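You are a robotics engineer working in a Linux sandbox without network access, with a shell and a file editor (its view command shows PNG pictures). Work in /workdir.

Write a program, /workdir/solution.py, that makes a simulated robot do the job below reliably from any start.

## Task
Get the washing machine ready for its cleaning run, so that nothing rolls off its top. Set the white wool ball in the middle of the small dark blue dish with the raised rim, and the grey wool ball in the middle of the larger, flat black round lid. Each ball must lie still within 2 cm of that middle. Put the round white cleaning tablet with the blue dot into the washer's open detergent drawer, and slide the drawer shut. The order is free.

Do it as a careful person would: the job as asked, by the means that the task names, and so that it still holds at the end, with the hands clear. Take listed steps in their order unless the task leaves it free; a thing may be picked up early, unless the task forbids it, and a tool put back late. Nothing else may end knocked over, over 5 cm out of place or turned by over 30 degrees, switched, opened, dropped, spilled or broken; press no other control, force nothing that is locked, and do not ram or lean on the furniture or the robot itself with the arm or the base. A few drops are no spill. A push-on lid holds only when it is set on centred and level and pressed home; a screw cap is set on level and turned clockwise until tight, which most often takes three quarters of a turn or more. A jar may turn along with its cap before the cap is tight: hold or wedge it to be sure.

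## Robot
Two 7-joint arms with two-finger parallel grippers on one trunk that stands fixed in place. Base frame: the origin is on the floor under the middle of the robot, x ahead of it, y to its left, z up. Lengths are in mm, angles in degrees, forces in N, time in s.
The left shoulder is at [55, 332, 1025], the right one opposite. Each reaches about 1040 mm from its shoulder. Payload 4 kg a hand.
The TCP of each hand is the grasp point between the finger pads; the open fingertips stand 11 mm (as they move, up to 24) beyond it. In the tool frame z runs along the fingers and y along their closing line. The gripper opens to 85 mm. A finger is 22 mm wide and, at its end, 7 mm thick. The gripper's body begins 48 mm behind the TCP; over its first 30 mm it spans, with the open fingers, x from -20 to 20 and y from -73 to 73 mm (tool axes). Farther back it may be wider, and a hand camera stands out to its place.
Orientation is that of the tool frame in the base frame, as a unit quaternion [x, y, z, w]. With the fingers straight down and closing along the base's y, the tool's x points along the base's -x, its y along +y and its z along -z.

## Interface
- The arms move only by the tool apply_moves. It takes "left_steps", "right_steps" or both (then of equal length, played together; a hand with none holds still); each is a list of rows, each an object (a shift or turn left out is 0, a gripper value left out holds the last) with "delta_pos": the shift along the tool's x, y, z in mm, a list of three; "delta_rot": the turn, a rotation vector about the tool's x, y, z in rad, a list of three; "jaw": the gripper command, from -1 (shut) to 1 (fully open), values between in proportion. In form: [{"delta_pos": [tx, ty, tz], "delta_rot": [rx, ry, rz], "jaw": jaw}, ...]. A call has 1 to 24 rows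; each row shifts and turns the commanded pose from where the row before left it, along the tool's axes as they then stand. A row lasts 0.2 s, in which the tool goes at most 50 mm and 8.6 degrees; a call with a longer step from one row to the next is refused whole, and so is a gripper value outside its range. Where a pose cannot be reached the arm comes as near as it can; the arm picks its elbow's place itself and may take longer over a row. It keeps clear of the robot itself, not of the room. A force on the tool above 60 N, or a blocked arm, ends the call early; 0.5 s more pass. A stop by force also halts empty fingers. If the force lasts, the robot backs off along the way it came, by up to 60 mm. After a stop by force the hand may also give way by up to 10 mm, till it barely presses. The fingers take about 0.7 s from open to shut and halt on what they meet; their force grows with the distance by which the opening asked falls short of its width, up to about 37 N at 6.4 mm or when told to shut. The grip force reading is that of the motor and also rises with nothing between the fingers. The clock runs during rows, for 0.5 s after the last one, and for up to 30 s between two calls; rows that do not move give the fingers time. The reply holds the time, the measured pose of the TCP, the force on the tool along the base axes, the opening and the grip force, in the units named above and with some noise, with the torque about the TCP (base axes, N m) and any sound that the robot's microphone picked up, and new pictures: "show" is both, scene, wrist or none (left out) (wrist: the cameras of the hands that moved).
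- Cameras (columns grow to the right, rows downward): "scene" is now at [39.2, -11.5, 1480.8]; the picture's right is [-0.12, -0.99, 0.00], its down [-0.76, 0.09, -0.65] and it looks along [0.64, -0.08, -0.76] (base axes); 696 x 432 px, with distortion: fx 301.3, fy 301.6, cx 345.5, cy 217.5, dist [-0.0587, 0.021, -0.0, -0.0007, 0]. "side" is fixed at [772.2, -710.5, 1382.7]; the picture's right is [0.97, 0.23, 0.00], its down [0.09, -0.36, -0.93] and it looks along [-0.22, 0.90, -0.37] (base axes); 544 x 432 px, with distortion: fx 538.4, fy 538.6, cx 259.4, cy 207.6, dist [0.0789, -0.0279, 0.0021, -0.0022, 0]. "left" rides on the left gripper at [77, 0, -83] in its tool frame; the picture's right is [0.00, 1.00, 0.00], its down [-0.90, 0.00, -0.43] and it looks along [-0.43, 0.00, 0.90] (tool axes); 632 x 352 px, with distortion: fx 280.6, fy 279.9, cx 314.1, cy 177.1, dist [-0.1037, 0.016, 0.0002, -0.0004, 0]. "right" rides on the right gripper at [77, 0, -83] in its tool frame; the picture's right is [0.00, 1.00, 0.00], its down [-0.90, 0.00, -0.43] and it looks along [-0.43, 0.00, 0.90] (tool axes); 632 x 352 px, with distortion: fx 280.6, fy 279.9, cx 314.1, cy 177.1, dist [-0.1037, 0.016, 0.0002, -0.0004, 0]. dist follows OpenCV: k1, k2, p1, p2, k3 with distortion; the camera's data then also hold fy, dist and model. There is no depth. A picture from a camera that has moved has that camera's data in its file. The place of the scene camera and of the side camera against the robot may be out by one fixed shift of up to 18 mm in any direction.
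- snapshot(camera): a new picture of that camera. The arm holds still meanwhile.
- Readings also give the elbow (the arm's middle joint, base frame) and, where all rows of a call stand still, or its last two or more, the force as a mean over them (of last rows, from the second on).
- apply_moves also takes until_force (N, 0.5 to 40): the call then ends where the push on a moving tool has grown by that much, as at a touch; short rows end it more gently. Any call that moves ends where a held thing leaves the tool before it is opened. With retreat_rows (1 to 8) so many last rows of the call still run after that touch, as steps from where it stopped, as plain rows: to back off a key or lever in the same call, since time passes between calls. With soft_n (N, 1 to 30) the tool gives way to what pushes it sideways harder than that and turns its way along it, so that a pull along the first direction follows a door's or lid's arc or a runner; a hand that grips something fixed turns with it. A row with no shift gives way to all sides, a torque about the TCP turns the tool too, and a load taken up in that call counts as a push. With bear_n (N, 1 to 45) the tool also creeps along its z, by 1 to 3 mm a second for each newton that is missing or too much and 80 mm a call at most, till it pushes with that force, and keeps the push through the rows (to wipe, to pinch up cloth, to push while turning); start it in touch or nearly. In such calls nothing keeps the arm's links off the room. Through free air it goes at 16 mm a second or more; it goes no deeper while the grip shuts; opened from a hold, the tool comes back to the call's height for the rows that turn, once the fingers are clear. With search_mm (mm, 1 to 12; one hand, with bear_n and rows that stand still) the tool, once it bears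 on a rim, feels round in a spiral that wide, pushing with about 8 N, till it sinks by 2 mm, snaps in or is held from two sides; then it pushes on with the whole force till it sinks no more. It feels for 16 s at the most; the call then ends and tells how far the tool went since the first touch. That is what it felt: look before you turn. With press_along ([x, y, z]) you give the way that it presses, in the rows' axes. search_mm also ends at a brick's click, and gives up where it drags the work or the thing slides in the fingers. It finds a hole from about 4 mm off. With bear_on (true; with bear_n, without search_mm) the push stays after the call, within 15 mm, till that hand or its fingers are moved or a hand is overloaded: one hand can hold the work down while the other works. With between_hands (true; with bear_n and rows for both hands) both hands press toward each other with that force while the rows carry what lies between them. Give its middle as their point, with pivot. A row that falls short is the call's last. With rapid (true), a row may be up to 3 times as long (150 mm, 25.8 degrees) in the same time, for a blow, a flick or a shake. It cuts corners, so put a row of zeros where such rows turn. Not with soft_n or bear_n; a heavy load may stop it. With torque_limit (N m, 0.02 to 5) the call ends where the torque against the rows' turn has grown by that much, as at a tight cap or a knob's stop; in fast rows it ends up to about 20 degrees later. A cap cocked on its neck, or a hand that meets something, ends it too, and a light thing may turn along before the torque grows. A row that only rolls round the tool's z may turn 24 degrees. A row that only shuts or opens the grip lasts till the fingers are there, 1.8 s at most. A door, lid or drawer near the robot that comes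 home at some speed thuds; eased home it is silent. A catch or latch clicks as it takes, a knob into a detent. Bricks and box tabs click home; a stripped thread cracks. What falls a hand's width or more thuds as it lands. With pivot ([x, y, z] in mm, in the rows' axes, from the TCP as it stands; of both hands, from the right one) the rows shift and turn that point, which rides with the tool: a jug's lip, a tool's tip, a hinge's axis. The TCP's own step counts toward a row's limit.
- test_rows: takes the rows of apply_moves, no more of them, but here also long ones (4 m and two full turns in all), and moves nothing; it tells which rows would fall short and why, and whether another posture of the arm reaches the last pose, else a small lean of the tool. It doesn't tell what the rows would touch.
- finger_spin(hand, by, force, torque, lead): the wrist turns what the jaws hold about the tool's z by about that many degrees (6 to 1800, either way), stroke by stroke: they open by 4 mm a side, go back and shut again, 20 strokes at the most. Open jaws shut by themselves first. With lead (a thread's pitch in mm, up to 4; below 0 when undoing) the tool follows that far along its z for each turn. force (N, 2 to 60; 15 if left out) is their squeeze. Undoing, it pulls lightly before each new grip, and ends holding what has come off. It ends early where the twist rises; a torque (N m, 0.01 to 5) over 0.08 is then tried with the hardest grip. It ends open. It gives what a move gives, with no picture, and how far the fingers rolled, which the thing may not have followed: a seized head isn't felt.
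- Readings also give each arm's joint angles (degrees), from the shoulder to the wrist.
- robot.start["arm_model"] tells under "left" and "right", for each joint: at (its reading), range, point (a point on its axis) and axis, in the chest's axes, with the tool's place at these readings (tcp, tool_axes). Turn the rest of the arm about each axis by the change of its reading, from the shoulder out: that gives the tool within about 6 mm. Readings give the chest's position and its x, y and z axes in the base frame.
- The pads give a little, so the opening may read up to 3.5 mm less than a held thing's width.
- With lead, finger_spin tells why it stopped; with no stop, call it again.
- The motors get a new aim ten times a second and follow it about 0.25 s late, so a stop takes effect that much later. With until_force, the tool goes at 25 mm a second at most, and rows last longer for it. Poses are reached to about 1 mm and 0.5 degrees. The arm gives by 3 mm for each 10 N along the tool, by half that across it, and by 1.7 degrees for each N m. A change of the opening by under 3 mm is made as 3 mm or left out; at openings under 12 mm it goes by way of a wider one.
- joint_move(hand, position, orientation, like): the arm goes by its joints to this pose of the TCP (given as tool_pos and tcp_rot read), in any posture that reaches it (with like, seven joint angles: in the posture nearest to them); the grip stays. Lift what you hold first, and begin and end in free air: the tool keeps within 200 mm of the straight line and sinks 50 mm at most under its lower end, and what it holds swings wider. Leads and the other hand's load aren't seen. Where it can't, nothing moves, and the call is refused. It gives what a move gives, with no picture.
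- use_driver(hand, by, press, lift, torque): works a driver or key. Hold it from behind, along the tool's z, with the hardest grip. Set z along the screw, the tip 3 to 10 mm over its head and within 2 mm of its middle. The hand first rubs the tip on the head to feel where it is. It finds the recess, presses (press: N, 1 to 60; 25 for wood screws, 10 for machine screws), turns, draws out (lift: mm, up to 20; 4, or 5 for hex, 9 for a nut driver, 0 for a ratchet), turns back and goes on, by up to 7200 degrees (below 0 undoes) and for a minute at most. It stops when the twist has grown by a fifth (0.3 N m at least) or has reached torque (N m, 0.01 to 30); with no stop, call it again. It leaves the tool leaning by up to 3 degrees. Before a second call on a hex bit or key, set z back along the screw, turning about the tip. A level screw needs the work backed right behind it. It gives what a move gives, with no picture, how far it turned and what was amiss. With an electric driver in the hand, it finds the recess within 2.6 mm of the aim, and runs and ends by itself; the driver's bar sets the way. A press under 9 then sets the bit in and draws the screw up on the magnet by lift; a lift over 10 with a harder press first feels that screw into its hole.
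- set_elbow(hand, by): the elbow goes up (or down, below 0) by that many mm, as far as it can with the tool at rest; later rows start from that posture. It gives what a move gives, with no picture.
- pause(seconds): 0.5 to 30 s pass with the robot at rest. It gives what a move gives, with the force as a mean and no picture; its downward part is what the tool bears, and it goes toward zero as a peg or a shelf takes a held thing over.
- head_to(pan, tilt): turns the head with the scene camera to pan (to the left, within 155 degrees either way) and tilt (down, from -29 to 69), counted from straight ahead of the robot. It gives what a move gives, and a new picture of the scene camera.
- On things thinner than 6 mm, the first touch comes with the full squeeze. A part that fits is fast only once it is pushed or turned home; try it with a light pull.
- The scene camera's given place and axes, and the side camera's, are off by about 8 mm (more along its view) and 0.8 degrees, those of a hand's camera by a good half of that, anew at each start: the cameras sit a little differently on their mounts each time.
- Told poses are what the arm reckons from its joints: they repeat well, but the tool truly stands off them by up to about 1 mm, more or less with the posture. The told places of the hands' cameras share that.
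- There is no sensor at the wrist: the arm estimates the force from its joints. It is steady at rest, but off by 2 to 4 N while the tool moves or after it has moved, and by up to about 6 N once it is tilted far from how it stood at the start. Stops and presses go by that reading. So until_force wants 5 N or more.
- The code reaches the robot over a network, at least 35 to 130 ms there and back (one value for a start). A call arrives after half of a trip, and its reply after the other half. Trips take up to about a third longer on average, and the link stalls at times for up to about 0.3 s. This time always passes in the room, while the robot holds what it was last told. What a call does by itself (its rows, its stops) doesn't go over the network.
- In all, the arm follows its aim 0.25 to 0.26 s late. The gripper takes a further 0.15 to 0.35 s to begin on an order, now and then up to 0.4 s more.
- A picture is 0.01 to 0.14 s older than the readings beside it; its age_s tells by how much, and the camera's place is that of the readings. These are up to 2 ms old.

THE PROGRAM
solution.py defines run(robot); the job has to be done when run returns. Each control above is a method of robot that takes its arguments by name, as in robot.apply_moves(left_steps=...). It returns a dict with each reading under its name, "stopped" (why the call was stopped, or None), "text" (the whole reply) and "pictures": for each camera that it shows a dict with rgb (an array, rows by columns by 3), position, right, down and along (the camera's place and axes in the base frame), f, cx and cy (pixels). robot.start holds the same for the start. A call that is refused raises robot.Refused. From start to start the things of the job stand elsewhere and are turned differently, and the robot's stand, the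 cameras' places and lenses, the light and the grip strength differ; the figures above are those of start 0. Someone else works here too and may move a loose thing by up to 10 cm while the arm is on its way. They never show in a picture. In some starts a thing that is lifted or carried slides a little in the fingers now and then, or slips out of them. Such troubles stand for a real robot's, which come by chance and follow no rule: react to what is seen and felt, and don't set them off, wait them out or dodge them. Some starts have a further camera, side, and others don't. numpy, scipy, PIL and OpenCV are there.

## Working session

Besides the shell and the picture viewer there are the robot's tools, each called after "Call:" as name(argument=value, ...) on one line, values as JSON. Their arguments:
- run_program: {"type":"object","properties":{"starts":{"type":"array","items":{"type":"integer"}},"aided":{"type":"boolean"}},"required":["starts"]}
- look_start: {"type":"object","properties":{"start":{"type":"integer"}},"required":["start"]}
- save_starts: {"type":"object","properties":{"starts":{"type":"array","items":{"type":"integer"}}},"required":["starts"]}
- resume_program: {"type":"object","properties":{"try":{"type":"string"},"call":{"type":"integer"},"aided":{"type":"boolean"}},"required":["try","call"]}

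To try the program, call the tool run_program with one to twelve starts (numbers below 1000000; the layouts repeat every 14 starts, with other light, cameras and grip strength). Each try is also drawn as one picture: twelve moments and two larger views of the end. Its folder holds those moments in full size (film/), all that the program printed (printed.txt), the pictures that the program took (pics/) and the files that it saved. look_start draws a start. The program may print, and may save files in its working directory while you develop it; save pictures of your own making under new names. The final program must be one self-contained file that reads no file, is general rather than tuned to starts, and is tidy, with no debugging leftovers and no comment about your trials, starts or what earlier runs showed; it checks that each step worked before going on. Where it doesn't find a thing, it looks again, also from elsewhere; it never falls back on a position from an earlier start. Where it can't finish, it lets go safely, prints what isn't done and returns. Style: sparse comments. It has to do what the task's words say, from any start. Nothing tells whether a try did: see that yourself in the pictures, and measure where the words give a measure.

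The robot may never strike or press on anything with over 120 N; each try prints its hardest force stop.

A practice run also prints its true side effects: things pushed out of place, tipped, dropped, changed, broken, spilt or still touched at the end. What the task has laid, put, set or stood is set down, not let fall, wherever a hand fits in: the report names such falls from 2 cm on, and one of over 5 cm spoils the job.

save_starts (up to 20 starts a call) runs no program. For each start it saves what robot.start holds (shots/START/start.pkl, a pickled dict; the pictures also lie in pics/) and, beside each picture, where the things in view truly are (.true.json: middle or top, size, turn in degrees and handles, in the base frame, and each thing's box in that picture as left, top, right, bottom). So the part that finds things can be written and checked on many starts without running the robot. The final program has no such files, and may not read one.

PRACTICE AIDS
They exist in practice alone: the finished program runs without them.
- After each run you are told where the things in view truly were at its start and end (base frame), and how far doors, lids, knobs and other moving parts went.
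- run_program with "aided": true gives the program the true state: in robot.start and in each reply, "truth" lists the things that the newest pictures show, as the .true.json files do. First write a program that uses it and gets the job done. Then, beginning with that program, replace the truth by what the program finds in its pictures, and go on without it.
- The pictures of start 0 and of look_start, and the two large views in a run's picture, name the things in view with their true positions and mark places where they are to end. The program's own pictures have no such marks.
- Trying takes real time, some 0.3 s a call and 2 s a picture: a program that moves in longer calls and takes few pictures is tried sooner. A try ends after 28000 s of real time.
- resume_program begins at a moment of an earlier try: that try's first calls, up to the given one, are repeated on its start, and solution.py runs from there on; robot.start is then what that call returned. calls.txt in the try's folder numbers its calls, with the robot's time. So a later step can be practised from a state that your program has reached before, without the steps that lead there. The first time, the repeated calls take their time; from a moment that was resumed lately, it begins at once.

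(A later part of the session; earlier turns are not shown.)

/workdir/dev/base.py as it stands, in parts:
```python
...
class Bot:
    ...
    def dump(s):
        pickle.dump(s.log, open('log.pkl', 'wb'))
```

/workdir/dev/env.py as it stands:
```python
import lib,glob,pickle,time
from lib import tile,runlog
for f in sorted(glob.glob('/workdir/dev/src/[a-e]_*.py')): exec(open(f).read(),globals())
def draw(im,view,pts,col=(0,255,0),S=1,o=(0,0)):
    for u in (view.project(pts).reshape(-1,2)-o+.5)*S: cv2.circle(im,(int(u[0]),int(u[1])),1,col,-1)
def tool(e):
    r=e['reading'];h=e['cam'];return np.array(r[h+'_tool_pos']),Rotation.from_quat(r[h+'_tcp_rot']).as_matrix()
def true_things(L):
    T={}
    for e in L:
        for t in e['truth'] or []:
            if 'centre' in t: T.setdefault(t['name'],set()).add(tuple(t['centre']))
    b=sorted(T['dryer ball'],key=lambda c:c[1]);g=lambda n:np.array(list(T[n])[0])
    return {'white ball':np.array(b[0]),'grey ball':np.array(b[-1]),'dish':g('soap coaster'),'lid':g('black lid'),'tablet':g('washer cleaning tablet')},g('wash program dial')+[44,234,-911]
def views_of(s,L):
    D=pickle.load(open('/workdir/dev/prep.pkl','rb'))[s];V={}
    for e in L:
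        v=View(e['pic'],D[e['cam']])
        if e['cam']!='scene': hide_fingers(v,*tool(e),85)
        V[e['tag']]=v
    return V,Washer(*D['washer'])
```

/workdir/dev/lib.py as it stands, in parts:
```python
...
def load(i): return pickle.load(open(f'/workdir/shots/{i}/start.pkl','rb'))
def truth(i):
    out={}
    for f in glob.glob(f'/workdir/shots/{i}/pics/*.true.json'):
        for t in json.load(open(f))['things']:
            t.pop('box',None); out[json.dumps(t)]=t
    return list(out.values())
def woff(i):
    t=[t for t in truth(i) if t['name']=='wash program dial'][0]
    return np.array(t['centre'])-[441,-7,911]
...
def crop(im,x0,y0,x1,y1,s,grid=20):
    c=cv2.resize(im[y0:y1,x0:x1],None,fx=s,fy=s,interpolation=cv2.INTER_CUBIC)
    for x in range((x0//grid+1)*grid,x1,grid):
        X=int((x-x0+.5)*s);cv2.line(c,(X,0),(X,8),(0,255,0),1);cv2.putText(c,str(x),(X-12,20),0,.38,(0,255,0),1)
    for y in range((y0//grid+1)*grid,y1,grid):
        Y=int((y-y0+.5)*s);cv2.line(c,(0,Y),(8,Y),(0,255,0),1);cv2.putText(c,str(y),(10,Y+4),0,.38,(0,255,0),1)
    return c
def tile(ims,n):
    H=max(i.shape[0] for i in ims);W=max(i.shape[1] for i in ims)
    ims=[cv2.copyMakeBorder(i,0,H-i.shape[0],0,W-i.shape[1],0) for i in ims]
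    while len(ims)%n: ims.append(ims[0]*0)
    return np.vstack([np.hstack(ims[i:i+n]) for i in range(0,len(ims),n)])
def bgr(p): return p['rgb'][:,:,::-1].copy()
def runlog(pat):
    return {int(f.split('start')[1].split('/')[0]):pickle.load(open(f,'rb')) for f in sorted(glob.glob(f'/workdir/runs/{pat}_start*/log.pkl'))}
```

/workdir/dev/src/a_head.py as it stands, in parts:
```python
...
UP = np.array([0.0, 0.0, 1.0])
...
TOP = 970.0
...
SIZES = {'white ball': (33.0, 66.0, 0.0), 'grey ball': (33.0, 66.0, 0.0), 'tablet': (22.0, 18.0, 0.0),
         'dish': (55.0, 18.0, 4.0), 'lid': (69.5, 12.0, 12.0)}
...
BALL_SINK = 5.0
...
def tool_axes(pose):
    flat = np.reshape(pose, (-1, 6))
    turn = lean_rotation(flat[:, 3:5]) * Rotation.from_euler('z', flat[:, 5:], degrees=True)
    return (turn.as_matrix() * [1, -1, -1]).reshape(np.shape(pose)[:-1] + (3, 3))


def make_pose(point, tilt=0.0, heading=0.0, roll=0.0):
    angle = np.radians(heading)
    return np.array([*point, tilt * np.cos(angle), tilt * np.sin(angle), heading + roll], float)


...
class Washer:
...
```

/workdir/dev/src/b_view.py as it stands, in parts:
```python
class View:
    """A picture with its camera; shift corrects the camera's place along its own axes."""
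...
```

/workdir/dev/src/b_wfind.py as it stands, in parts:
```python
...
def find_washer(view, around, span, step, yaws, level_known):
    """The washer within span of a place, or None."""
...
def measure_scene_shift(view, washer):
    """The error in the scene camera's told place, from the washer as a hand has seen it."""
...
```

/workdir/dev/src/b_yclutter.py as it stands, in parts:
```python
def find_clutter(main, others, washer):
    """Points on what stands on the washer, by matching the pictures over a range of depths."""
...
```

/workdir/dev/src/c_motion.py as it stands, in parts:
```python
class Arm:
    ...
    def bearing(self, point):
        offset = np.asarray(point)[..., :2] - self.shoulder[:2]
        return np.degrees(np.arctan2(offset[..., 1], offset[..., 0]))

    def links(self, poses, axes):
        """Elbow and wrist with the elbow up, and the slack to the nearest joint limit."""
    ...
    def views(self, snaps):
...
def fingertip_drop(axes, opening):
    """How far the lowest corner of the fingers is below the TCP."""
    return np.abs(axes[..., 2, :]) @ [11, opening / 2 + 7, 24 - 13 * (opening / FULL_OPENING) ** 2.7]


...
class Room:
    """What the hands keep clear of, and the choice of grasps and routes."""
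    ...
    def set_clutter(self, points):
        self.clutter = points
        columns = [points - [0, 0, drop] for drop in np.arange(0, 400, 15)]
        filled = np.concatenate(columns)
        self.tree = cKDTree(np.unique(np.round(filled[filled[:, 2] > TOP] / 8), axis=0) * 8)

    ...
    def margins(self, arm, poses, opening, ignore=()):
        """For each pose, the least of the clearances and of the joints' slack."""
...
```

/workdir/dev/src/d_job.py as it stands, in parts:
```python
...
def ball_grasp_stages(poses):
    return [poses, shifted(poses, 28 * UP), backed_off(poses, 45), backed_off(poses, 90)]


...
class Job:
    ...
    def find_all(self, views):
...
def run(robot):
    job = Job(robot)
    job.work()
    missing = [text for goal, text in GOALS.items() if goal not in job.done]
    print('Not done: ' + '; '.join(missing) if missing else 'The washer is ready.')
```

View /workdir/dev/m0.png

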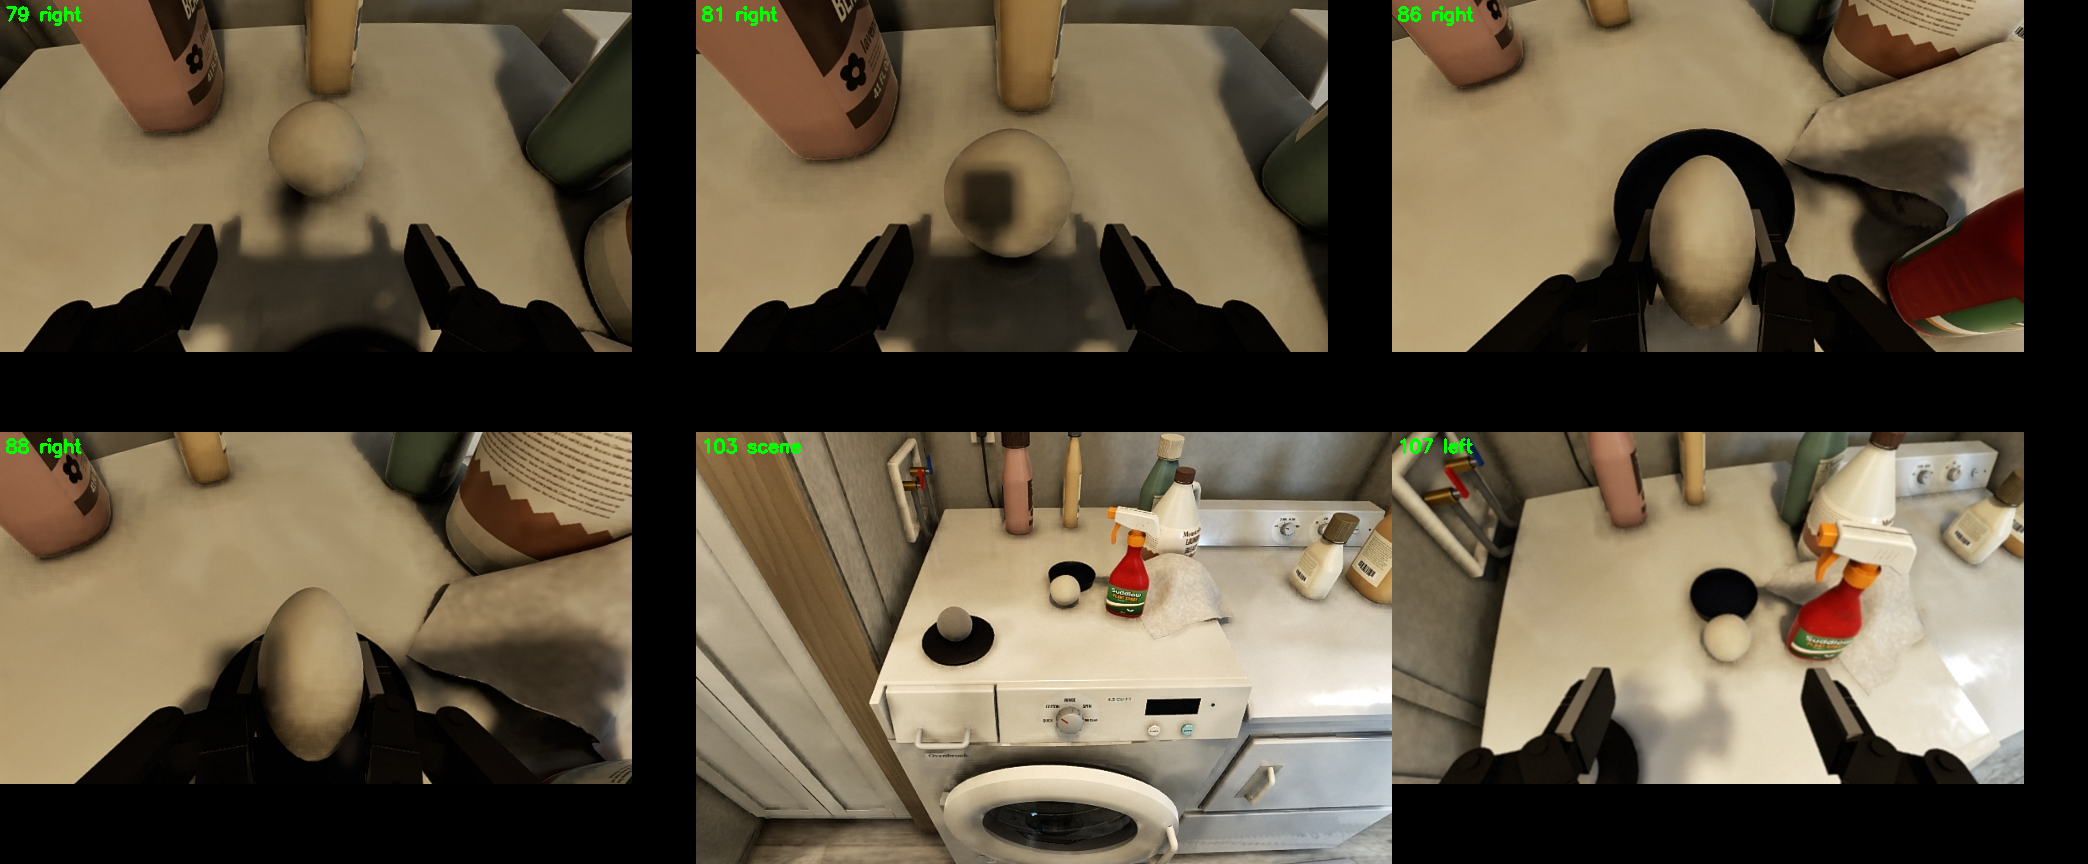

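```bash
cd /workdir; cut -c1-170 runs/009_start11/trace.txt | sed -n '/^135 /,$p' | grep -A12 "snaps take_ball\|snaps set_ball" | grep -v "^--" | head -70; echo ======; cut -c1-230 runs/009_start2/trace.txt | grep -B14 -A6 -m1 "withdraw"
```

```text
151 snaps take_ball:985<move_ball:1054<seat_ball:1043
       try white ball [ 786.02  -80.26 1007.  ] 0.87
       fit white ball [787.21 -82.24] 1.0 0.65
       shade white ball 0.12 1.44
       try white ball [ 714.02  -53.26 1003.  ] 0.74
       fit white ball [714.72 -54.57] 1.0 0.38
       try white ball [ 720.02 -167.26 1003.  ] 0.46
       fit white ball [ 718.33 -171.22] 0.98 0.34
       try white ball [ 762.02  -80.26 1007.  ] 0.42
       fit white ball [771.39 -81.91] 1.0 0.35
       try white ball [ 642.02  -59.26 1003.  ] 0.41
       fit white ball [643.22 -58.29] 0.71 0.06
       try white ball [ 813.02 -170.26 1003.  ] 0.38
179 snaps take_ball:985<move_ball:1054<seat_ball:1043
       try white ball [ 789.29  -83.43 1007.  ] 0.86
       fit white ball [787.51 -82.94] 1.0 0.5
       try white ball [ 711.29  -53.43 1003.  ] 0.74
       fit white ball [715.39 -55.78] 1.0 0.38
       try white ball [ 714.29 -170.43 1003.  ] 0.47
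       fit white ball [ 715.9 -169. ] 1.0 0.33
       try white ball [ 765.29  -86.43 1007.  ] 0.44
       fit white ball [774.65 -82.47] 1.0 0.42
       try white ball [ 642.29  -59.43 1003.  ] 0.41
       fit white ball [642.81 -58.67] 0.71 0.03
       try white ball [ 795.29  -59.43 1007.  ] 0.38
       fit white ball [790.24 -64.41] 1.0 0.48
199 snaps take_ball:985<move_ball:1054<seat_ball:1043
       try white ball [ 786.49  -80.28 1007.  ] 0.87
       fit white ball [787.24 -82.04] 1.0 0.52
       shade white ball 0.12 1.43
       try white ball [ 711.49  -50.28 1003.  ] 0.72
       fit white ball [715.03 -54.42] 1.0 0.46
       try white ball [ 762.49  -80.28 1007.  ] 0.46
       fit white ball [772.18 -81.35] 1.0 0.48
       try white ball [ 720.49 -164.28 1003.  ] 0.44
       fit white ball [ 716.68 -167.7 ] 1.0 0.42
       try white ball [ 795.49  -56.28 1007.  ] 0.39
       fit white ball [792.14 -62.75] 1.0 0.5
       try white ball [ 642.49  -59.28 1003.  ] 0.38
219 snaps take_ball:985<move_ball:1054<seat_ball:1043
       try white ball [ 786.6   -80.24 1007.  ] 0.85
       fit white ball [787.25 -80.48] 1.0 0.52
       shade white ball 0.12 1.44
       try white ball [ 714.6   -50.24 1003.  ] 0.69
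       fit white ball [716.99 -55.67] 1.0 0.44
       try white ball [ 720.6  -164.24 1003.  ] 0.47
       fit white ball [ 716.41 -168.8 ] 1.0 0.44
       try white ball [ 762.6   -80.24 1007.  ] 0.4
       fit white ball [771.83 -81.58] 1.0 0.38
       try white ball [ 642.6   -59.24 1003.  ] 0.4
       fit white ball [644.37 -58.41] 0.73 0.09
       try white ball [ 804.6  -185.24 1003.  ] 0.4
======
       opening -5.53 0.34
51 apply take_ball:984<move_ball:1054<seat_ball:1043 t=105.0 l p=[893.3, 203.5, 1055.7] F=[1.7, 1.2, 0.2] w=85.1 g=0.0 stop=None | 
52 snaps take_ball:985<move_ball:1054<seat_ball:1043
       try grey ball [ 959.2   194.96 1003.  ] 1.09
       fit grey ball [960.54 194.43] 1.0 0.96
       shade grey ball 0.55 1.02
53 apply take_ball:988<move_ball:1054<seat_ball:1043 t=106.3 l p=[925.4, 197.6, 1028.2] F=[2.1, 0.1, 2.3] w=85.1 g=0.2 stop=None | 
54 snaps take_ball:989<move_ball:1054<seat_ball:1043
       try grey ball [ 957.54  197.43 1003.  ] 1.07
       fit grey ball [960.44 194.84] 1.0 0.96
       shade grey ball 0.44 1.14
55 apply take_ball:994<move_ball:1054<seat_ball:1043 t=108.1 l p=[959.1, 192.5, 997.9] F=[3.0, 1.4, 0.9] w=85.1 g=0.0 stop=None | 
56 apply set_opening:596<grip:599<take_ball:995 t=109.3 l p=[958.8, 192.9, 997.3] F=[2.7, 1.0, 0.4] w=52.1 g=19.6 stop=None | 
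    TRUE dryer ball [963.0, 193.0, 1001.0]
57 apply withdraw:1074 t=110.3 l p=[958.9, 192.9, 997.6] F=[2.7, 1.2, 0.5] w=42.8 g=19.0 stop=None | 
58 apply withdraw:1079 t=111.7 l p=[916.9, 197.5, 1031.6] F=[2.2, 0.8, 0.5] w=42.8 g=19.1 stop=None | 
    TRUE dryer ball [923.0, 197.0, 1034.0]
59 apply put_down:1066<withdraw:1081 t=112.9 l p=[875.3, 196.1, 1027.8] F=[3.4, 1.2, 1.1] w=42.8 g=19.2 stop=None | 
    TRUE dryer ball [881.0, 195.0, 1030.0]
60 apply feel:587<leave:1022<put_down:1067 t=116.9 l p=[876.5, 195.3, 994.1] F=[2.5, 0.6, 0.4] w=42.8 g=18.8 stop=None | 
    TRUE dryer ball [882.0, 195.0, 996.0]
```

```bash
cd /workdir; cut -c1-200 runs/009_start3/trace.txt | grep -B16 -A3 -m1 "withdraw"; echo =====; cut -c1-260 runs/009_start7/trace.txt | grep -B12 -A8 -m1 "withdraw"
```

```text
       fit dish [561.34 -33.82] 0.46 1.0
       shade dish 0.1 1.29
80 apply feel:587<leave:1022<set_ball:1017 t=152.0 l p=[561.3, -34.0, 998.4] F=[-0.7, -1.1, 2.9] w=40.3 g=24.1 stop=stopped in row 16 (left hand): the force on the tool changed by as much as was asked
    TRUE dryer ball [566.0, -38.0, 999.0]
81 apply set_opening:596<release:612<leave:1025 t=153.9 l p=[561.1, -34.0, 998.4] F=[0.4, -1.1, 3.1] w=57.4 g=1.2 stop=None | 
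    TRUE dryer ball [566.0, -37.0, 1003.0]
82 apply set_opening:596<leave:1027<set_ball:1017 t=154.9 l p=[561.0, -33.9, 998.2] F=[-0.2, -0.7, 1.4] w=75.5 g=0.1 stop=None | 
    TRUE dryer ball [566.0, -37.0, 1007.0]
83 apply leave:1028<set_ball:1017<move_ball:1055 t=156.1 l p=[560.7, -33.6, 1010.3] F=[-1.2, 0.6, -1.3] w=75.5 g=0.1 stop=None | 
84 apply set_opening:596<leave:1029<set_ball:1017 t=157.1 l p=[560.7, -33.5, 1010.3] F=[-0.7, 1.1, -1.1] w=85.1 g=0.1 stop=None | 
85 apply leave:1030<set_ball:1017<move_ball:1055 t=159.1 l p=[537.4, -16.4, 1089.0] F=[-0.9, -1.2, 0.8] w=85.1 g=0.0 stop=None | 
86 pause seat_ball:1046 t=161.7 l p=[537.8, -16.1, 1088.6] F=[-1.6, -1.5, 1.1] w=85.1 g=0.0 t=161.7 r p=[330.0, -499.2, 1230.0] F=[0.1, -0.4, -1.7] w=85.1 g=0.1 stop=None | 
87 snaps seat_ball:1047
       try dish [558.34 -36.82 979.  ] 1.23
       fit dish [559.84 -35.77] 1.0 1.0
       shade dish 0.55 1.23
88 apply withdraw:1074 t=162.9 l p=[537.8, -16.1, 1088.6] F=[-1.7, -1.4, 0.9] w=85.1 g=0.1 stop=None | 
89 apply set_opening:596<release:612<withdraw:1076 t=163.8 l p=[537.8, -16.1, 1088.6] F=[-1.8, -1.4, 1.0] w=85.1 g=0.1 stop=None | 
90 apply set_opening:596<withdraw:1082 t=164.6 l p=[537.8, -16.1, 1088.6] F=[-1.6, -1.4, 1.1] w=85.1 g=0.1 stop=None | 
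91 apply withdraw:1074 t=165.6 r p=[330.0, -499.2, 1230.0] F=[0.1, -0.4, -1.7] w=85.1 g=0.2 stop=None | 
=====
20 apply take_tablet:890<load_tablet:911 t=42.1 r p=[568.9, -61.2, 1036.1] F=[-0.4, -0.7, 0.3] w=85.3 g=0.2 stop=None | 
21 snaps take_tablet:891<load_tablet:911
       try tablet [564.76 -57.81 979.  ] 1.18
       shade tablet 0.9 1.13
22 apply set_opening:596<take_tablet:897<load_tablet:911 t=43.8 r p=[568.5, -60.7, 1036.0] F=[-0.3, -0.6, 0.1] w=66.3 g=0.1 stop=None | 
23 apply take_tablet:898<load_tablet:911 t=44.8 r p=[566.4, -61.9, 1017.9] F=[-0.5, -0.3, 1.1] w=66.3 g=0.0 stop=None | 
24 apply take_tablet:899<load_tablet:911 t=46.4 r p=[566.5, -61.7, 995.7] F=[-0.3, 0.1, 0.4] w=66.3 g=0.1 stop=None | 
25 apply set_opening:596<grip:599<take_tablet:900 t=47.8 r p=[566.3, -61.6, 996.2] F=[0.2, -0.3, 1.1] w=43.9 g=42.4 stop=None | 
26 apply take_tablet:902<load_tablet:911 t=49.3 r p=[566.3, -61.7, 1032.4] F=[0.1, -1.5, -1.0] w=43.9 g=42.7 stop=None | 
    TRUE washer cleaning tablet [566.0, -61.0, 1015.0]
27 apply load_tablet:912 t=51.8 r p=[536.4, 94.1, 1033.3] F=[0.0, -1.0, -0.5] w=32.3 g=0.0 stop=stopped in row 11 (right hand): the held thing left the tool; the commanded pose is now the measured one | 
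    TRUE washer cleaning tablet [548.0, 58.0, 979.0]
28 apply withdraw:1074 t=52.8 l p=[319.6, 499.2, 1229.9] F=[-0.5, -1.1, 0.2] w=85.3 g=0.1 stop=None | 
29 apply set_opening:596<release:612<withdraw:1076 t=53.6 l p=[319.6, 499.2, 1229.9] F=[-0.8, -1.2, 0.1] w=85.3 g=0.1 stop=None | 
30 apply set_opening:596<withdraw:1082 t=54.4 l p=[319.6, 499.2, 1229.9] F=[-0.6, -1.3, 0.5] w=85.3 g=0.0 stop=None | 
31 apply withdraw:1074 t=55.4 r p=[536.3, 93.7, 1033.4] F=[-0.5, -0.4, 0.6] w=32.3 g=0.0 stop=None | 
32 apply set_opening:596<release:612<withdraw:1076 t=56.8 r p=[536.3, 93.8, 1033.4] F=[-0.4, -0.3, 0.5] w=60.5 g=0.0 stop=None | 
33 apply withdraw:1079 t=58.6 r p=[532.2, 89.1, 1102.8] F=[-0.1, -0.4, 0.6] w=59.8 g=0.0 stop=None | 
34 apply set_opening:596<withdraw:1082 t=59.8 r p=[532.3, 89.0, 1103.1] F=[-0.4, -0.5, 0.5] w=85.3 g=0.0 stop=None | 
35 apply park:788<withdraw:1084 t=65.2 r p=[351.4, -433.9, 1216.8] F=[0.4, 1.3, -0.8] w=85.3 g=0.0 stop=None | 
36 apply park:788<withdraw:1084 t=66.4 r p=[328.7, -500.2, 1231.1] F=[0.6, 1.7, 0.4] w=85.3 g=0.0 stop=None | 
```

```bash
cd /workdir/dev; python - <<'E'
import pickle,cv2,lib
a=pickle.load(open('/workdir/runs/009_start11/log.pkl','rb'));b=pickle.load(open('/workdir/runs/009_start7/log.pkl','rb'))
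ims=[lib.bgr(e['pic']) for e in a if e['n'] in (151,124)]
sc=[e for e in b if e['cam']=='scene'];print([(e['n'],e['cam']) for e in b][:40])
ims+= [lib.bgr(sc[2]['pic'])]+[lib.bgr(e['pic']) for e in b if e['cam']=='left'][1:2]
cv2.imwrite('m0.png',lib.tile(ims,2))
E
cat t5.py | head -50
```

```text
[(4, 'scene'), (6, 'left'), (8, 'left'), (10, 'left'), (12, 'left'), (15, 'left'), (19, 'right'), (21, 'right'), (37, 'scene'), (39, 'left'), (41, 'left'), (43, 'left'), (45, 'left'), (47, 'left'), (52, 'right'), (54, 'right'), (67, 'right'), (81, 'left'), (83, 'left'), (85, 'left'), (90, 'left'), (92, 'left'), (100, 'left'), (108, 'scene'), (110, 'left'), (112, 'left'), (114, 'left'), (116, 'left'), (118, 'left'), (126, 'scene'), (128, 'left'), (130, 'left'), (132, 'left'), (134, 'left'), (136, 'left'), (144, 'scene'), (146, 'left'), (148, 'left'), (150, 'left'), (152, 'left')]
from env import *
import types
R=runlog('003');L=R[20];T,o=true_things(L);V,w=views_of(20,L)
K=['top0','top1','top2','top3']
C=np.vstack([find_clutter(V[m],[V[k] for k in K if k!=m],w) for m in ('top1','top2')])
for b in T.values(): C=C[np.linalg.norm(C[:,:2]-b[:2],axis=1)>62]
C=C-[o[0],o[1],0];np.save('cloud_local.npy',C)
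print(len(C))
for i in range(14):
    s=lib.load(i); rob=types.SimpleNamespace(start=s); off=lib.woff(i)
    arms=[Arm(rob,h) for h in('left','right')]
    room=Room(Washer(485+off[0],227+off[1],0,125)); room.set_clutter(C+room.washer.origin)
    T=lib.truth(i); balls=sorted([t['centre'] for t in T if t['name']=='dryer ball'],key=lambda c:c[1])
    g=lambda n:np.array([t['centre'] for t in T if t['name']==n][0])
    for n,c in (('white ball',balls[0]),('grey ball',balls[1]),('dish',g('soap coaster')),('lid',g('black lid'))): room.things[n]=np.array(c)
    print(i,off[:2],{n:c[:2].round().tolist() for n,c in room.things.items()})
    for n,r in RESTS.items():
        for a in arms:
            if n=='grey ball' and a.side=='right': continue
            t=time.time()
            c,p=room.best_pose(a,room.things[n],85,[n],range(0,81,5),(0,-20,20),90)
            dst=np.r_[room.things[r][:2],TOP+SIZES[r][2]+33]
            c2,p2=room.best_pose(a,dst,85,[n,r],range(0,76,5),(0,),90)
            f=lambda c,p,ig:'inf' if c==np.inf else f'cost {c:.0f} tilt {np.hypot(*p[3:5]):.0f} sw {np.degrees(np.arctan2(p[4],p[3]))-a.bearing(p):.0f} yaw {p[5]:.0f} m {room.margins(a,p[None],85,ig)[0]:.0f}'
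            print('   ',n,a.side,f(c,p,[n]),'|',f(c2,p2,[n,r]))
        room.things[n]=dst
print(time.time()-t)
```

View /workdir/dev/m0.png

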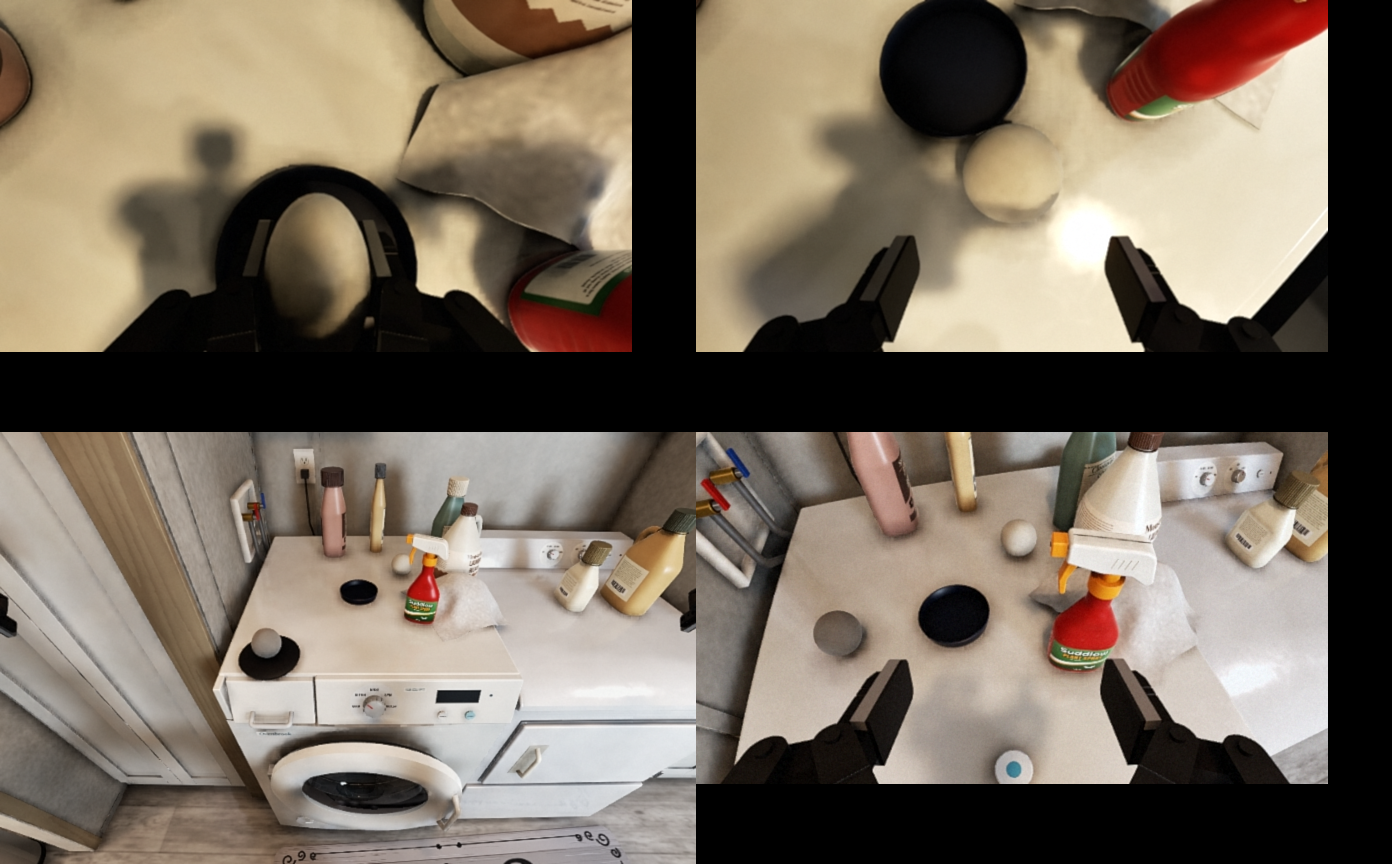

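```bash
cd /workdir/dev; cat >> env.py <<'E'
import types
def rebuild(run):
    L=pickle.load(open(f'/workdir/runs/{run}/log.pkl','rb'));s=int(run.split('start')[1])
    rob=types.SimpleNamespace(start=lib.load(s%14));job=Job(rob)
    scene=View(L[0]['pic']);rough=find_washer(scene,(540,200,0),260,10,range(-12,13,4),False)
    tops=job.left.views([(e['pic'],*tool(e)) for e in L[1:5]]);front=job.left.views([(L[5]['pic'],*tool(L[5]))])[0]
    w=find_washer(front,rough.origin,48,4,rough.yaw+np.array([-2,0,2]),True)
    job.scene_shift=measure_scene_shift(scene,w);scene.position+=job.scene_shift@scene.axes
    job.room=Room(w);job.room.set_clutter(np.vstack([find_clutter(v,[u for u in tops if u is not v],w) for v in tops[1:3]]))
    job.find_all([scene,front,*tops]);return job,L
E
cat > t19.py <<'E'
from env import *
job,L=rebuild('009_start7');room=job.room
pickle.dump((room.washer.origin,room.clutter,room.things),open('room7.pkl','wb'))
print(room.things,[(a.upper,a.fore,a.hand,a.shoulder) for a in job.arms])
for a in job.arms:
    P=room.things['white ball']-BALL_SINK*UP;print(a.side,a.bearing(P))
    for tilt in range(50,81,5):
        poses=np.array([make_pose(P,tilt,a.bearing(P)+sw,0) for sw in range(-50,51,5)])
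        st=ball_grasp_stages(poses)
        m=np.min([room.margins(a,s,85,['white ball']) for s in st],0);sl=np.min([a.links(s,tool_axes(s))[2] for s in st],0)
        print(tilt,m.round().astype(int).tolist(),'\n  slack',sl.round().astype(int).tolist(), (P[2]-fingertip_drop(tool_axes(poses[0]),44)-TOP).round(1))
C=room.clutter
im=np.full((800,800,3),255,np.uint8)
for p in C[np.argsort(C[:,2])]:
    h=int(np.clip((p[2]-970)/300*255,0,255));cv2.circle(im,(int(300-p[1]),int(1250-p[0])),3,(255-h,0,h),-1)
for n,c in room.things.items(): cv2.circle(im,(int(300-c[1]),int(1250-c[0])),int(SIZES[n][0]),(0,160,0),2)
cv2.imwrite('m0.png',im)
E
python t19.py
```

```text
{'dish': array([800.08025633, -27.67494739, 979.        ]), 'lid': array([536.09640088, 186.81909514, 976.        ]), 'tablet': array([564.51261558, -60.56371596, 979.        ]), 'grey ball': array([ 793.74412857,  143.07271585, 1003.        ]), 'white ball': array([ 921.90472738, -165.93002948, 1003.        ])} [(np.float64(420.7778748936307), np.float64(314.4343174655082), np.float64(309.50027463638867), array([  59.9,  330. , 1024.9])), (np.float64(420.76147637349123), np.float64(314.4153145125091), np.float64(309.50012924068386), array([  59.9, -330. , 1024.9]))]
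left -29.912752304778888
50 [-153, -136, -120, -105, -91, -80, -70, -62, -57, -53, -52, -53, -57, -62, -70, -80, -91, -105, -120, -136, -153] 
  slack [-153, -136, -120, -105, -91, -80, -70, -62, -57, -53, -52, -53, -57, -62, -70, -80, -91, -105, -120, -136, -153] 5.6
55 [-141, -122, -105, -89, -74, -61, -51, -42, -36, -32, -31, -32, -36, -42, -51, -61, -74, -89, -105, -122, -141] 
  slack [-141, -122, -105, -89, -74, -61, -51, -42, -36, -32, -31, -32, -36, -42, -51, -61, -74, -89, -105, -122, -141] 6.5
60 [-130, -110, -91, -74, -58, -45, -33, -24, -18, -18, -12, -14, -17, -24, -38, -45, -58, -74, -91, -110, -130] 
  slack [-130, -110, -91, -74, -58, -45, -33, -24, -17, -13, -12, -13, -17, -24, -33, -45, -58, -74, -91, -110, -130] 7.6
65 [-121, -100, -80, -61, -45, -30, -18, -15, -16, -16, -12, -10, -16, -25, -40, -40, -45, -61, -80, -100, -121] 
  slack [-121, -100, -80, -61, -45, -30, -18, -8, -1, -1, -3, -1, -1, -8, -18, -30, -45, -61, -80, -100, -121] 8.8
70 [-113, -91, -70, -51, -33, -18, -12, -15, -21, -24, -25, -24, -21, -27, -44, -42, -43, -51, -70, -91, -113] 
  slack [-113, -91, -70, -51, -33, -18, -6, -15, -21, -24, -25, -24, -21, -15, -6, -18, -33, -51, -70, -91, -113] 10.2
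75 [-107, -84, -62, -42, -24, -24, -29, -37, -42, -45, -46, -45, -42, -37, -38, -43, -44, -42, -62, -84, -107] 
  slack [-107, -84, -62, -42, -24, -18, -29, -37, -42, -45, -46, -45, -42, -37, -29, -18, -24, -42, -62, -84, -107] 11.7
80 [-103, -79, -57, -38, -44, -50, -50, -57, -62, -65, -66, -65, -62, -57, -50, -43, -43, -42, -57, -79, -103] 
  slack [-103, -79, -57, -36, -26, -40, -50, -57, -62, -65, -66, -65, -62, -57, -50, -40, -26, -36, -57, -79, -103] 13.4
right 10.776510562472316
50 [-43, -25, -13, -17, -19, -28, -44, -45, -45, -46, -38, -18, -14, -21, -20, -22, -32, -40, -42, -42, -44] 
  slack [-43, -25, -9, 6, 20, 32, 42, 43, 38, 35, 34, 35, 38, 43, 42, 32, 20, 6, -9, -25, -43] 5.6
55 [-31, -13, -13, -17, -20, -31, -43, -45, -47, -49, -37, -18, -14, -17, -16, -24, -35, -43, -38, -41, -41] 
  slack [-31, -11, 6, 23, 38, 36, 27, 20, 14, 11, 10, 11, 14, 20, 27, 36, 38, 23, 6, -11, -31] 6.5
60 [-20, -17, -12, -14, -17, -26, -41, -43, -44, -44, -40, -20, -13, -17, -17, -23, -33, -41, -37, -40, -43] 
  slack [-20, 1, 20, 38, 26, 14, 4, -3, -8, -11, -12, -11, -8, -3, 4, 14, 26, 38, 20, 1, -20] 7.6
65 [-16, -16, -11, -11, -17, -28, -39, -41, -42, -45, -35, -34, -31, -26, -18, -22, -34, -42, -36, -39, -44] 
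  slack [-10, 11, 32, 20, 4, -8, -18, -26, -31, -34, -35, -34, -31, -26, -18, -8, 4, 20, 32, 11, -10] 8.8
70 [-18, -15, -11, -12, -18, -31, -43, -48, -53, -56, -57, -56, -53, -48, -41, -31, -32, -41, -38, -43, -43] 
  slack [-2, 20, 16, -3, -18, -31, -41, -48, -53, -56, -57, -56, -53, -48, -41, -31, -18, -3, 16, 20, -2] 10.2
75 [-24, -24, -11, -26, -41, -53, -63, -70, -75, -78, -79, -78, -75, -70, -63, -53, -41, -38, -39, -41, -43] 
  slack [4, 15, -7, -26, -41, -53, -63, -70, -75, -78, -79, -78, -75, -70, -63, -53, -41, -26, -7, 15, 4] 11.7
80 [-50, -43, -34, -51, -65, -76, -84, -91, -96, -99, -100, -99, -96, -91, -84, -76, -65, -51, -42, -38, -42] 
  slack [9, -12, -34, -51, -65, -76, -84, -91, -96, -99, -100, -99, -96, -91, -84, -76, -65, -51, -34, -12, 9] 13.4
```

View /workdir/dev/m0.png

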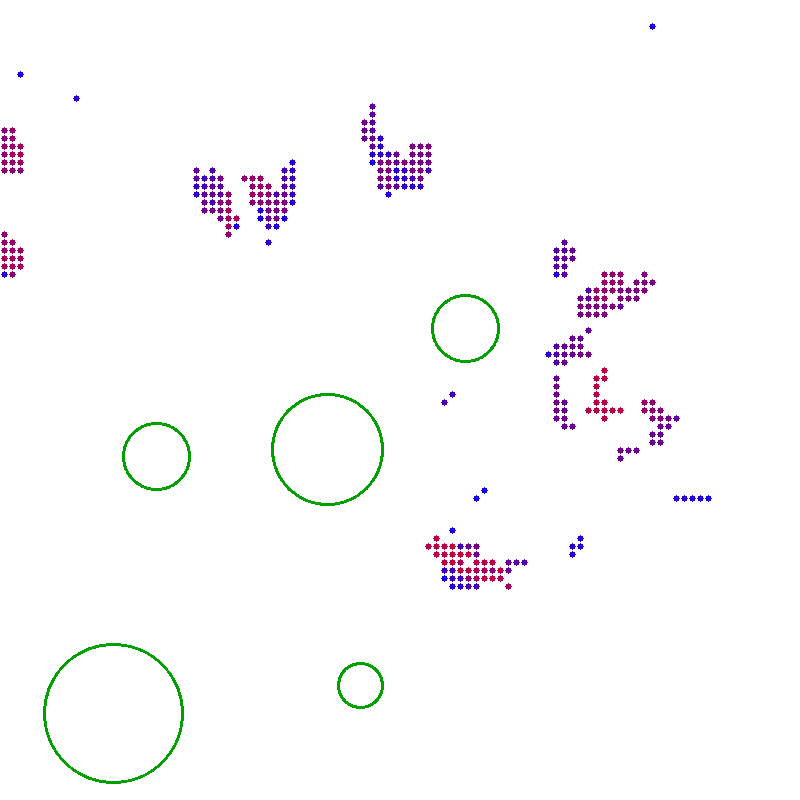

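```bash
cd /workdir/dev; python - <<'E'
from env import *
for t in lib.truth(7): print({k:v for k,v in t.items()})
o,C,T=pickle.load(open('room7.pkl','rb'));print(o)
print(C[(np.linalg.norm(C[:,:2]-[800,-160],axis=1)<75)])
b=pickle.load(open('/workdir/runs/009_start7/log.pkl','rb'))
ims=[lib.crop(lib.bgr(e['pic']),200,20,520,240,3) for e in b if e['n'] in (6,8,10,12)]
cv2.imwrite('m0.png',lib.tile(ims,2))
E
```

```text
{'name': 'dryer ball', 'centre': [924.0, -170.0, 1003.0], 'size': [66.0, 66.0, 66.0], 'yaw': -77.0, 'tilt': 0, 'foot_top_z': [970.0, 1036.0]}
{'name': 'soap coaster', 'centre': [800.0, -30.0, 979.0], 'size': [112.0, 112.0, 18.0], 'yaw': -114.0, 'tilt': 0, 'foot_top_z': [970.0, 988.0]}
{'name': 'dryer ball', 'centre': [797.0, 141.0, 1003.0], 'size': [66.0, 66.0, 66.0], 'yaw': -98.0, 'tilt': 0, 'foot_top_z': [970.0, 1036.0]}
{'name': 'black lid', 'centre': [539.0, 185.0, 976.0], 'size': [144.0, 144.0, 12.0], 'yaw': -3.0, 'tilt': 0, 'foot_top_z': [970.0, 982.0]}
{'name': 'washer cleaning tablet', 'centre': [565.0, -62.0, 979.0], 'size': [44.0, 43.0, 18.0], 'yaw': -42.0, 'tilt': 0, 'foot_top_z': [970.0, 988.0]}
{'name': 'detergent drawer', 'top': [470.0, 177.0, 868.0], 'size': [220.0, 150.0], 'yaw': 0.0}
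{'name': 'detergent drawer', 'centre': [395.0, 177.0, 894.0], 'handles': [[286.0, 178.0, 880.0]], 'moves': 'slides', 'axis': [-1.0, 0.0, 0.0], 'now': 125.0, 'shut_open': [0.0, 170.0]}
{'name': 'wash program dial', 'centre': [441.0, -57.0, 911.0], 'handles': [[439.0, -57.0, 912.0]], 'moves': 'turns', 'axis': [0.95, 0.0, -0.31], 'pivot': [452.0, -57.0, 908.0], 'now': 50.0, 'shut_open': [0.0, 200.0]}
{'name': 'washer start button', 'centre': [439.0, -282.0, 881.0], 'handles': [[435.0, -282.0, 882.0]], 'moves': 'slides', 'axis': [0.95, 0.0, -0.31], 'now': -0.0, 'shut_open': [0.0, 4.0]}
[482.94676924 178.78162069   0.        ]
[[ 848. -144. 1056.]
 [ 856. -152. 1048.]
 [ 752. -176. 1000.]
 [ 760. -184.  992.]]
```

View /workdir/dev/m0.png

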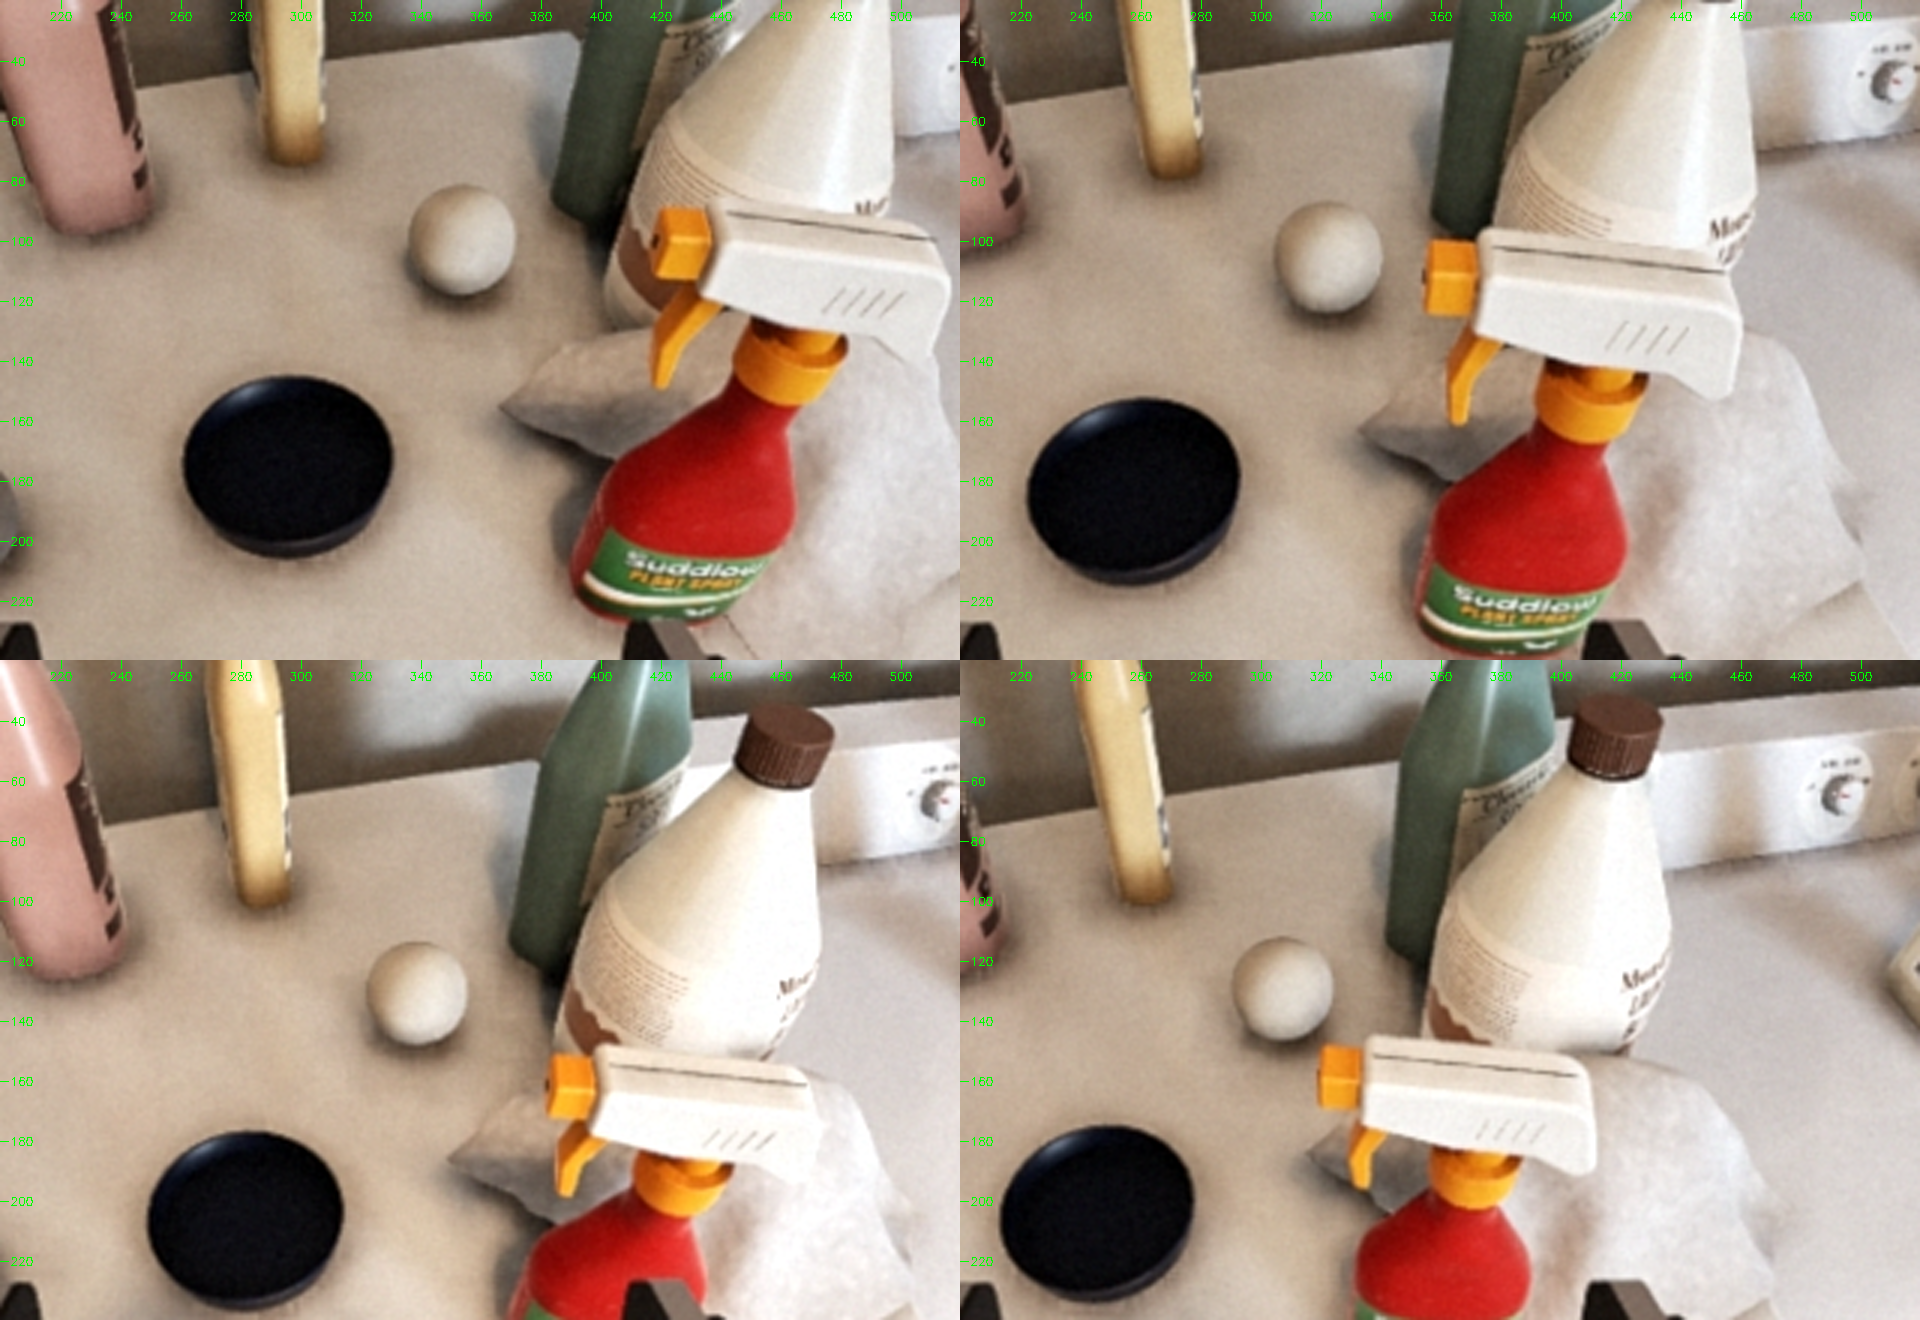

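```bash
cd /workdir/dev; cat > t20.py <<'E'
from env import *
import os
out={}
R=runlog('003')
for s,L in R.items():
    V,w=views_of(s,L);K=['top0','top1','top2','top3'];T,o=true_things(L)
    out[f'003_{s}']=([find_clutter(V[m],[V[k] for k in K if k!=m],w) for m in K],w.origin,T)
for run in ['008_start0']+[f'009_start{i}' for i in (1,2,3,4,7,11)]:
    L=pickle.load(open(f'/workdir/runs/{run}/log.pkl','rb'));s=int(run.split('start')[1])
    job=Job(types.SimpleNamespace(start=lib.load(s%14)))
    off=lib.woff(s);w=Washer(485+off[0],227+off[1],0,125)
    tops=job.left.views([(e['pic'],*tool(e)) for e in L[1:5]])
    T={t['name']+str(i):np.array(t['centre']) for i,t in enumerate(lib.truth(s)) if t['name'] in('dryer ball','soap coaster','black lid','washer cleaning tablet')}
    out[run]=([find_clutter(v,[u for u in tops if u is not v],w) for v in tops],w.origin,T)
pickle.dump(out,open('clouds4.pkl','wb'))
E
time python t20.py
cat > t21.py <<'E'
from env import *
D=pickle.load(open('clouds4.pkl','rb'))
def strip(C,T):
    for b in T.values(): C=C[(np.linalg.norm(C[:,:2]-b[:2],axis=1)>60)|(C[:,2]>1058)]
    return C
def paint(Cs):
    im=np.full((620,760,3),255,np.uint8);C=np.vstack(Cs)
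    for p in C[np.argsort(C[:,2])]:
        h=int(np.clip((p[2]-970)/300*255,0,255));cv2.circle(im,(int(140-p[1]),int(720-p[0])),3,(255-h,0,h),-1)
    return im
A=[];B=[];E=[]
for k,(Cs,o,T) in D.items():
    C=strip(np.vstack(Cs[1:3]),T);A.append(C-o)
    n=cKDTree(C).query_ball_point(C,25,return_length=True);B.append(C[n>=6]-o)
    C=strip(np.vstack(Cs),T);n=cKDTree(C).query_ball_point(C,25,return_length=True);E.append(C[n>=10]-o)
    print(k,len(A[-1]),len(B[-1]),len(E[-1]),end=' | ')
cv2.imwrite('m0.png',tile([paint(A),paint(B),paint(E),paint(A[-2:-1]),paint(B[-2:-1]),paint(E[-2:-1])],3))
E
python t21.py
```

```text
003_14 1342 1308 2639 | 003_15 990 954 1951 | 003_16 1555 1517 2978 | 003_17 1521 1489 2863 | 003_18 1727 1699 3404 | 003_19 1476 1439 2866 | 003_20 1475 1453 2794 | 003_21 1337 1306 2507 | 003_22 1567 1547 2942 | 003_23 1515 1493 2923 | 003_24 1496 1471 2899 | 003_25 1322 1304 2550 | 008_start0 1487 1448 2856 | 009_start1 902 843 1873 | 009_start2 1640 1604 3134 | 009_start3 1323 1309 2479 | 009_start4 1646 1619 3180 | 009_start7 1613 1585 2945 | 009_start11 1573 1550 3017 | 
real	1m19.282s
user	1m43.409s
sys	0m8.977s
```

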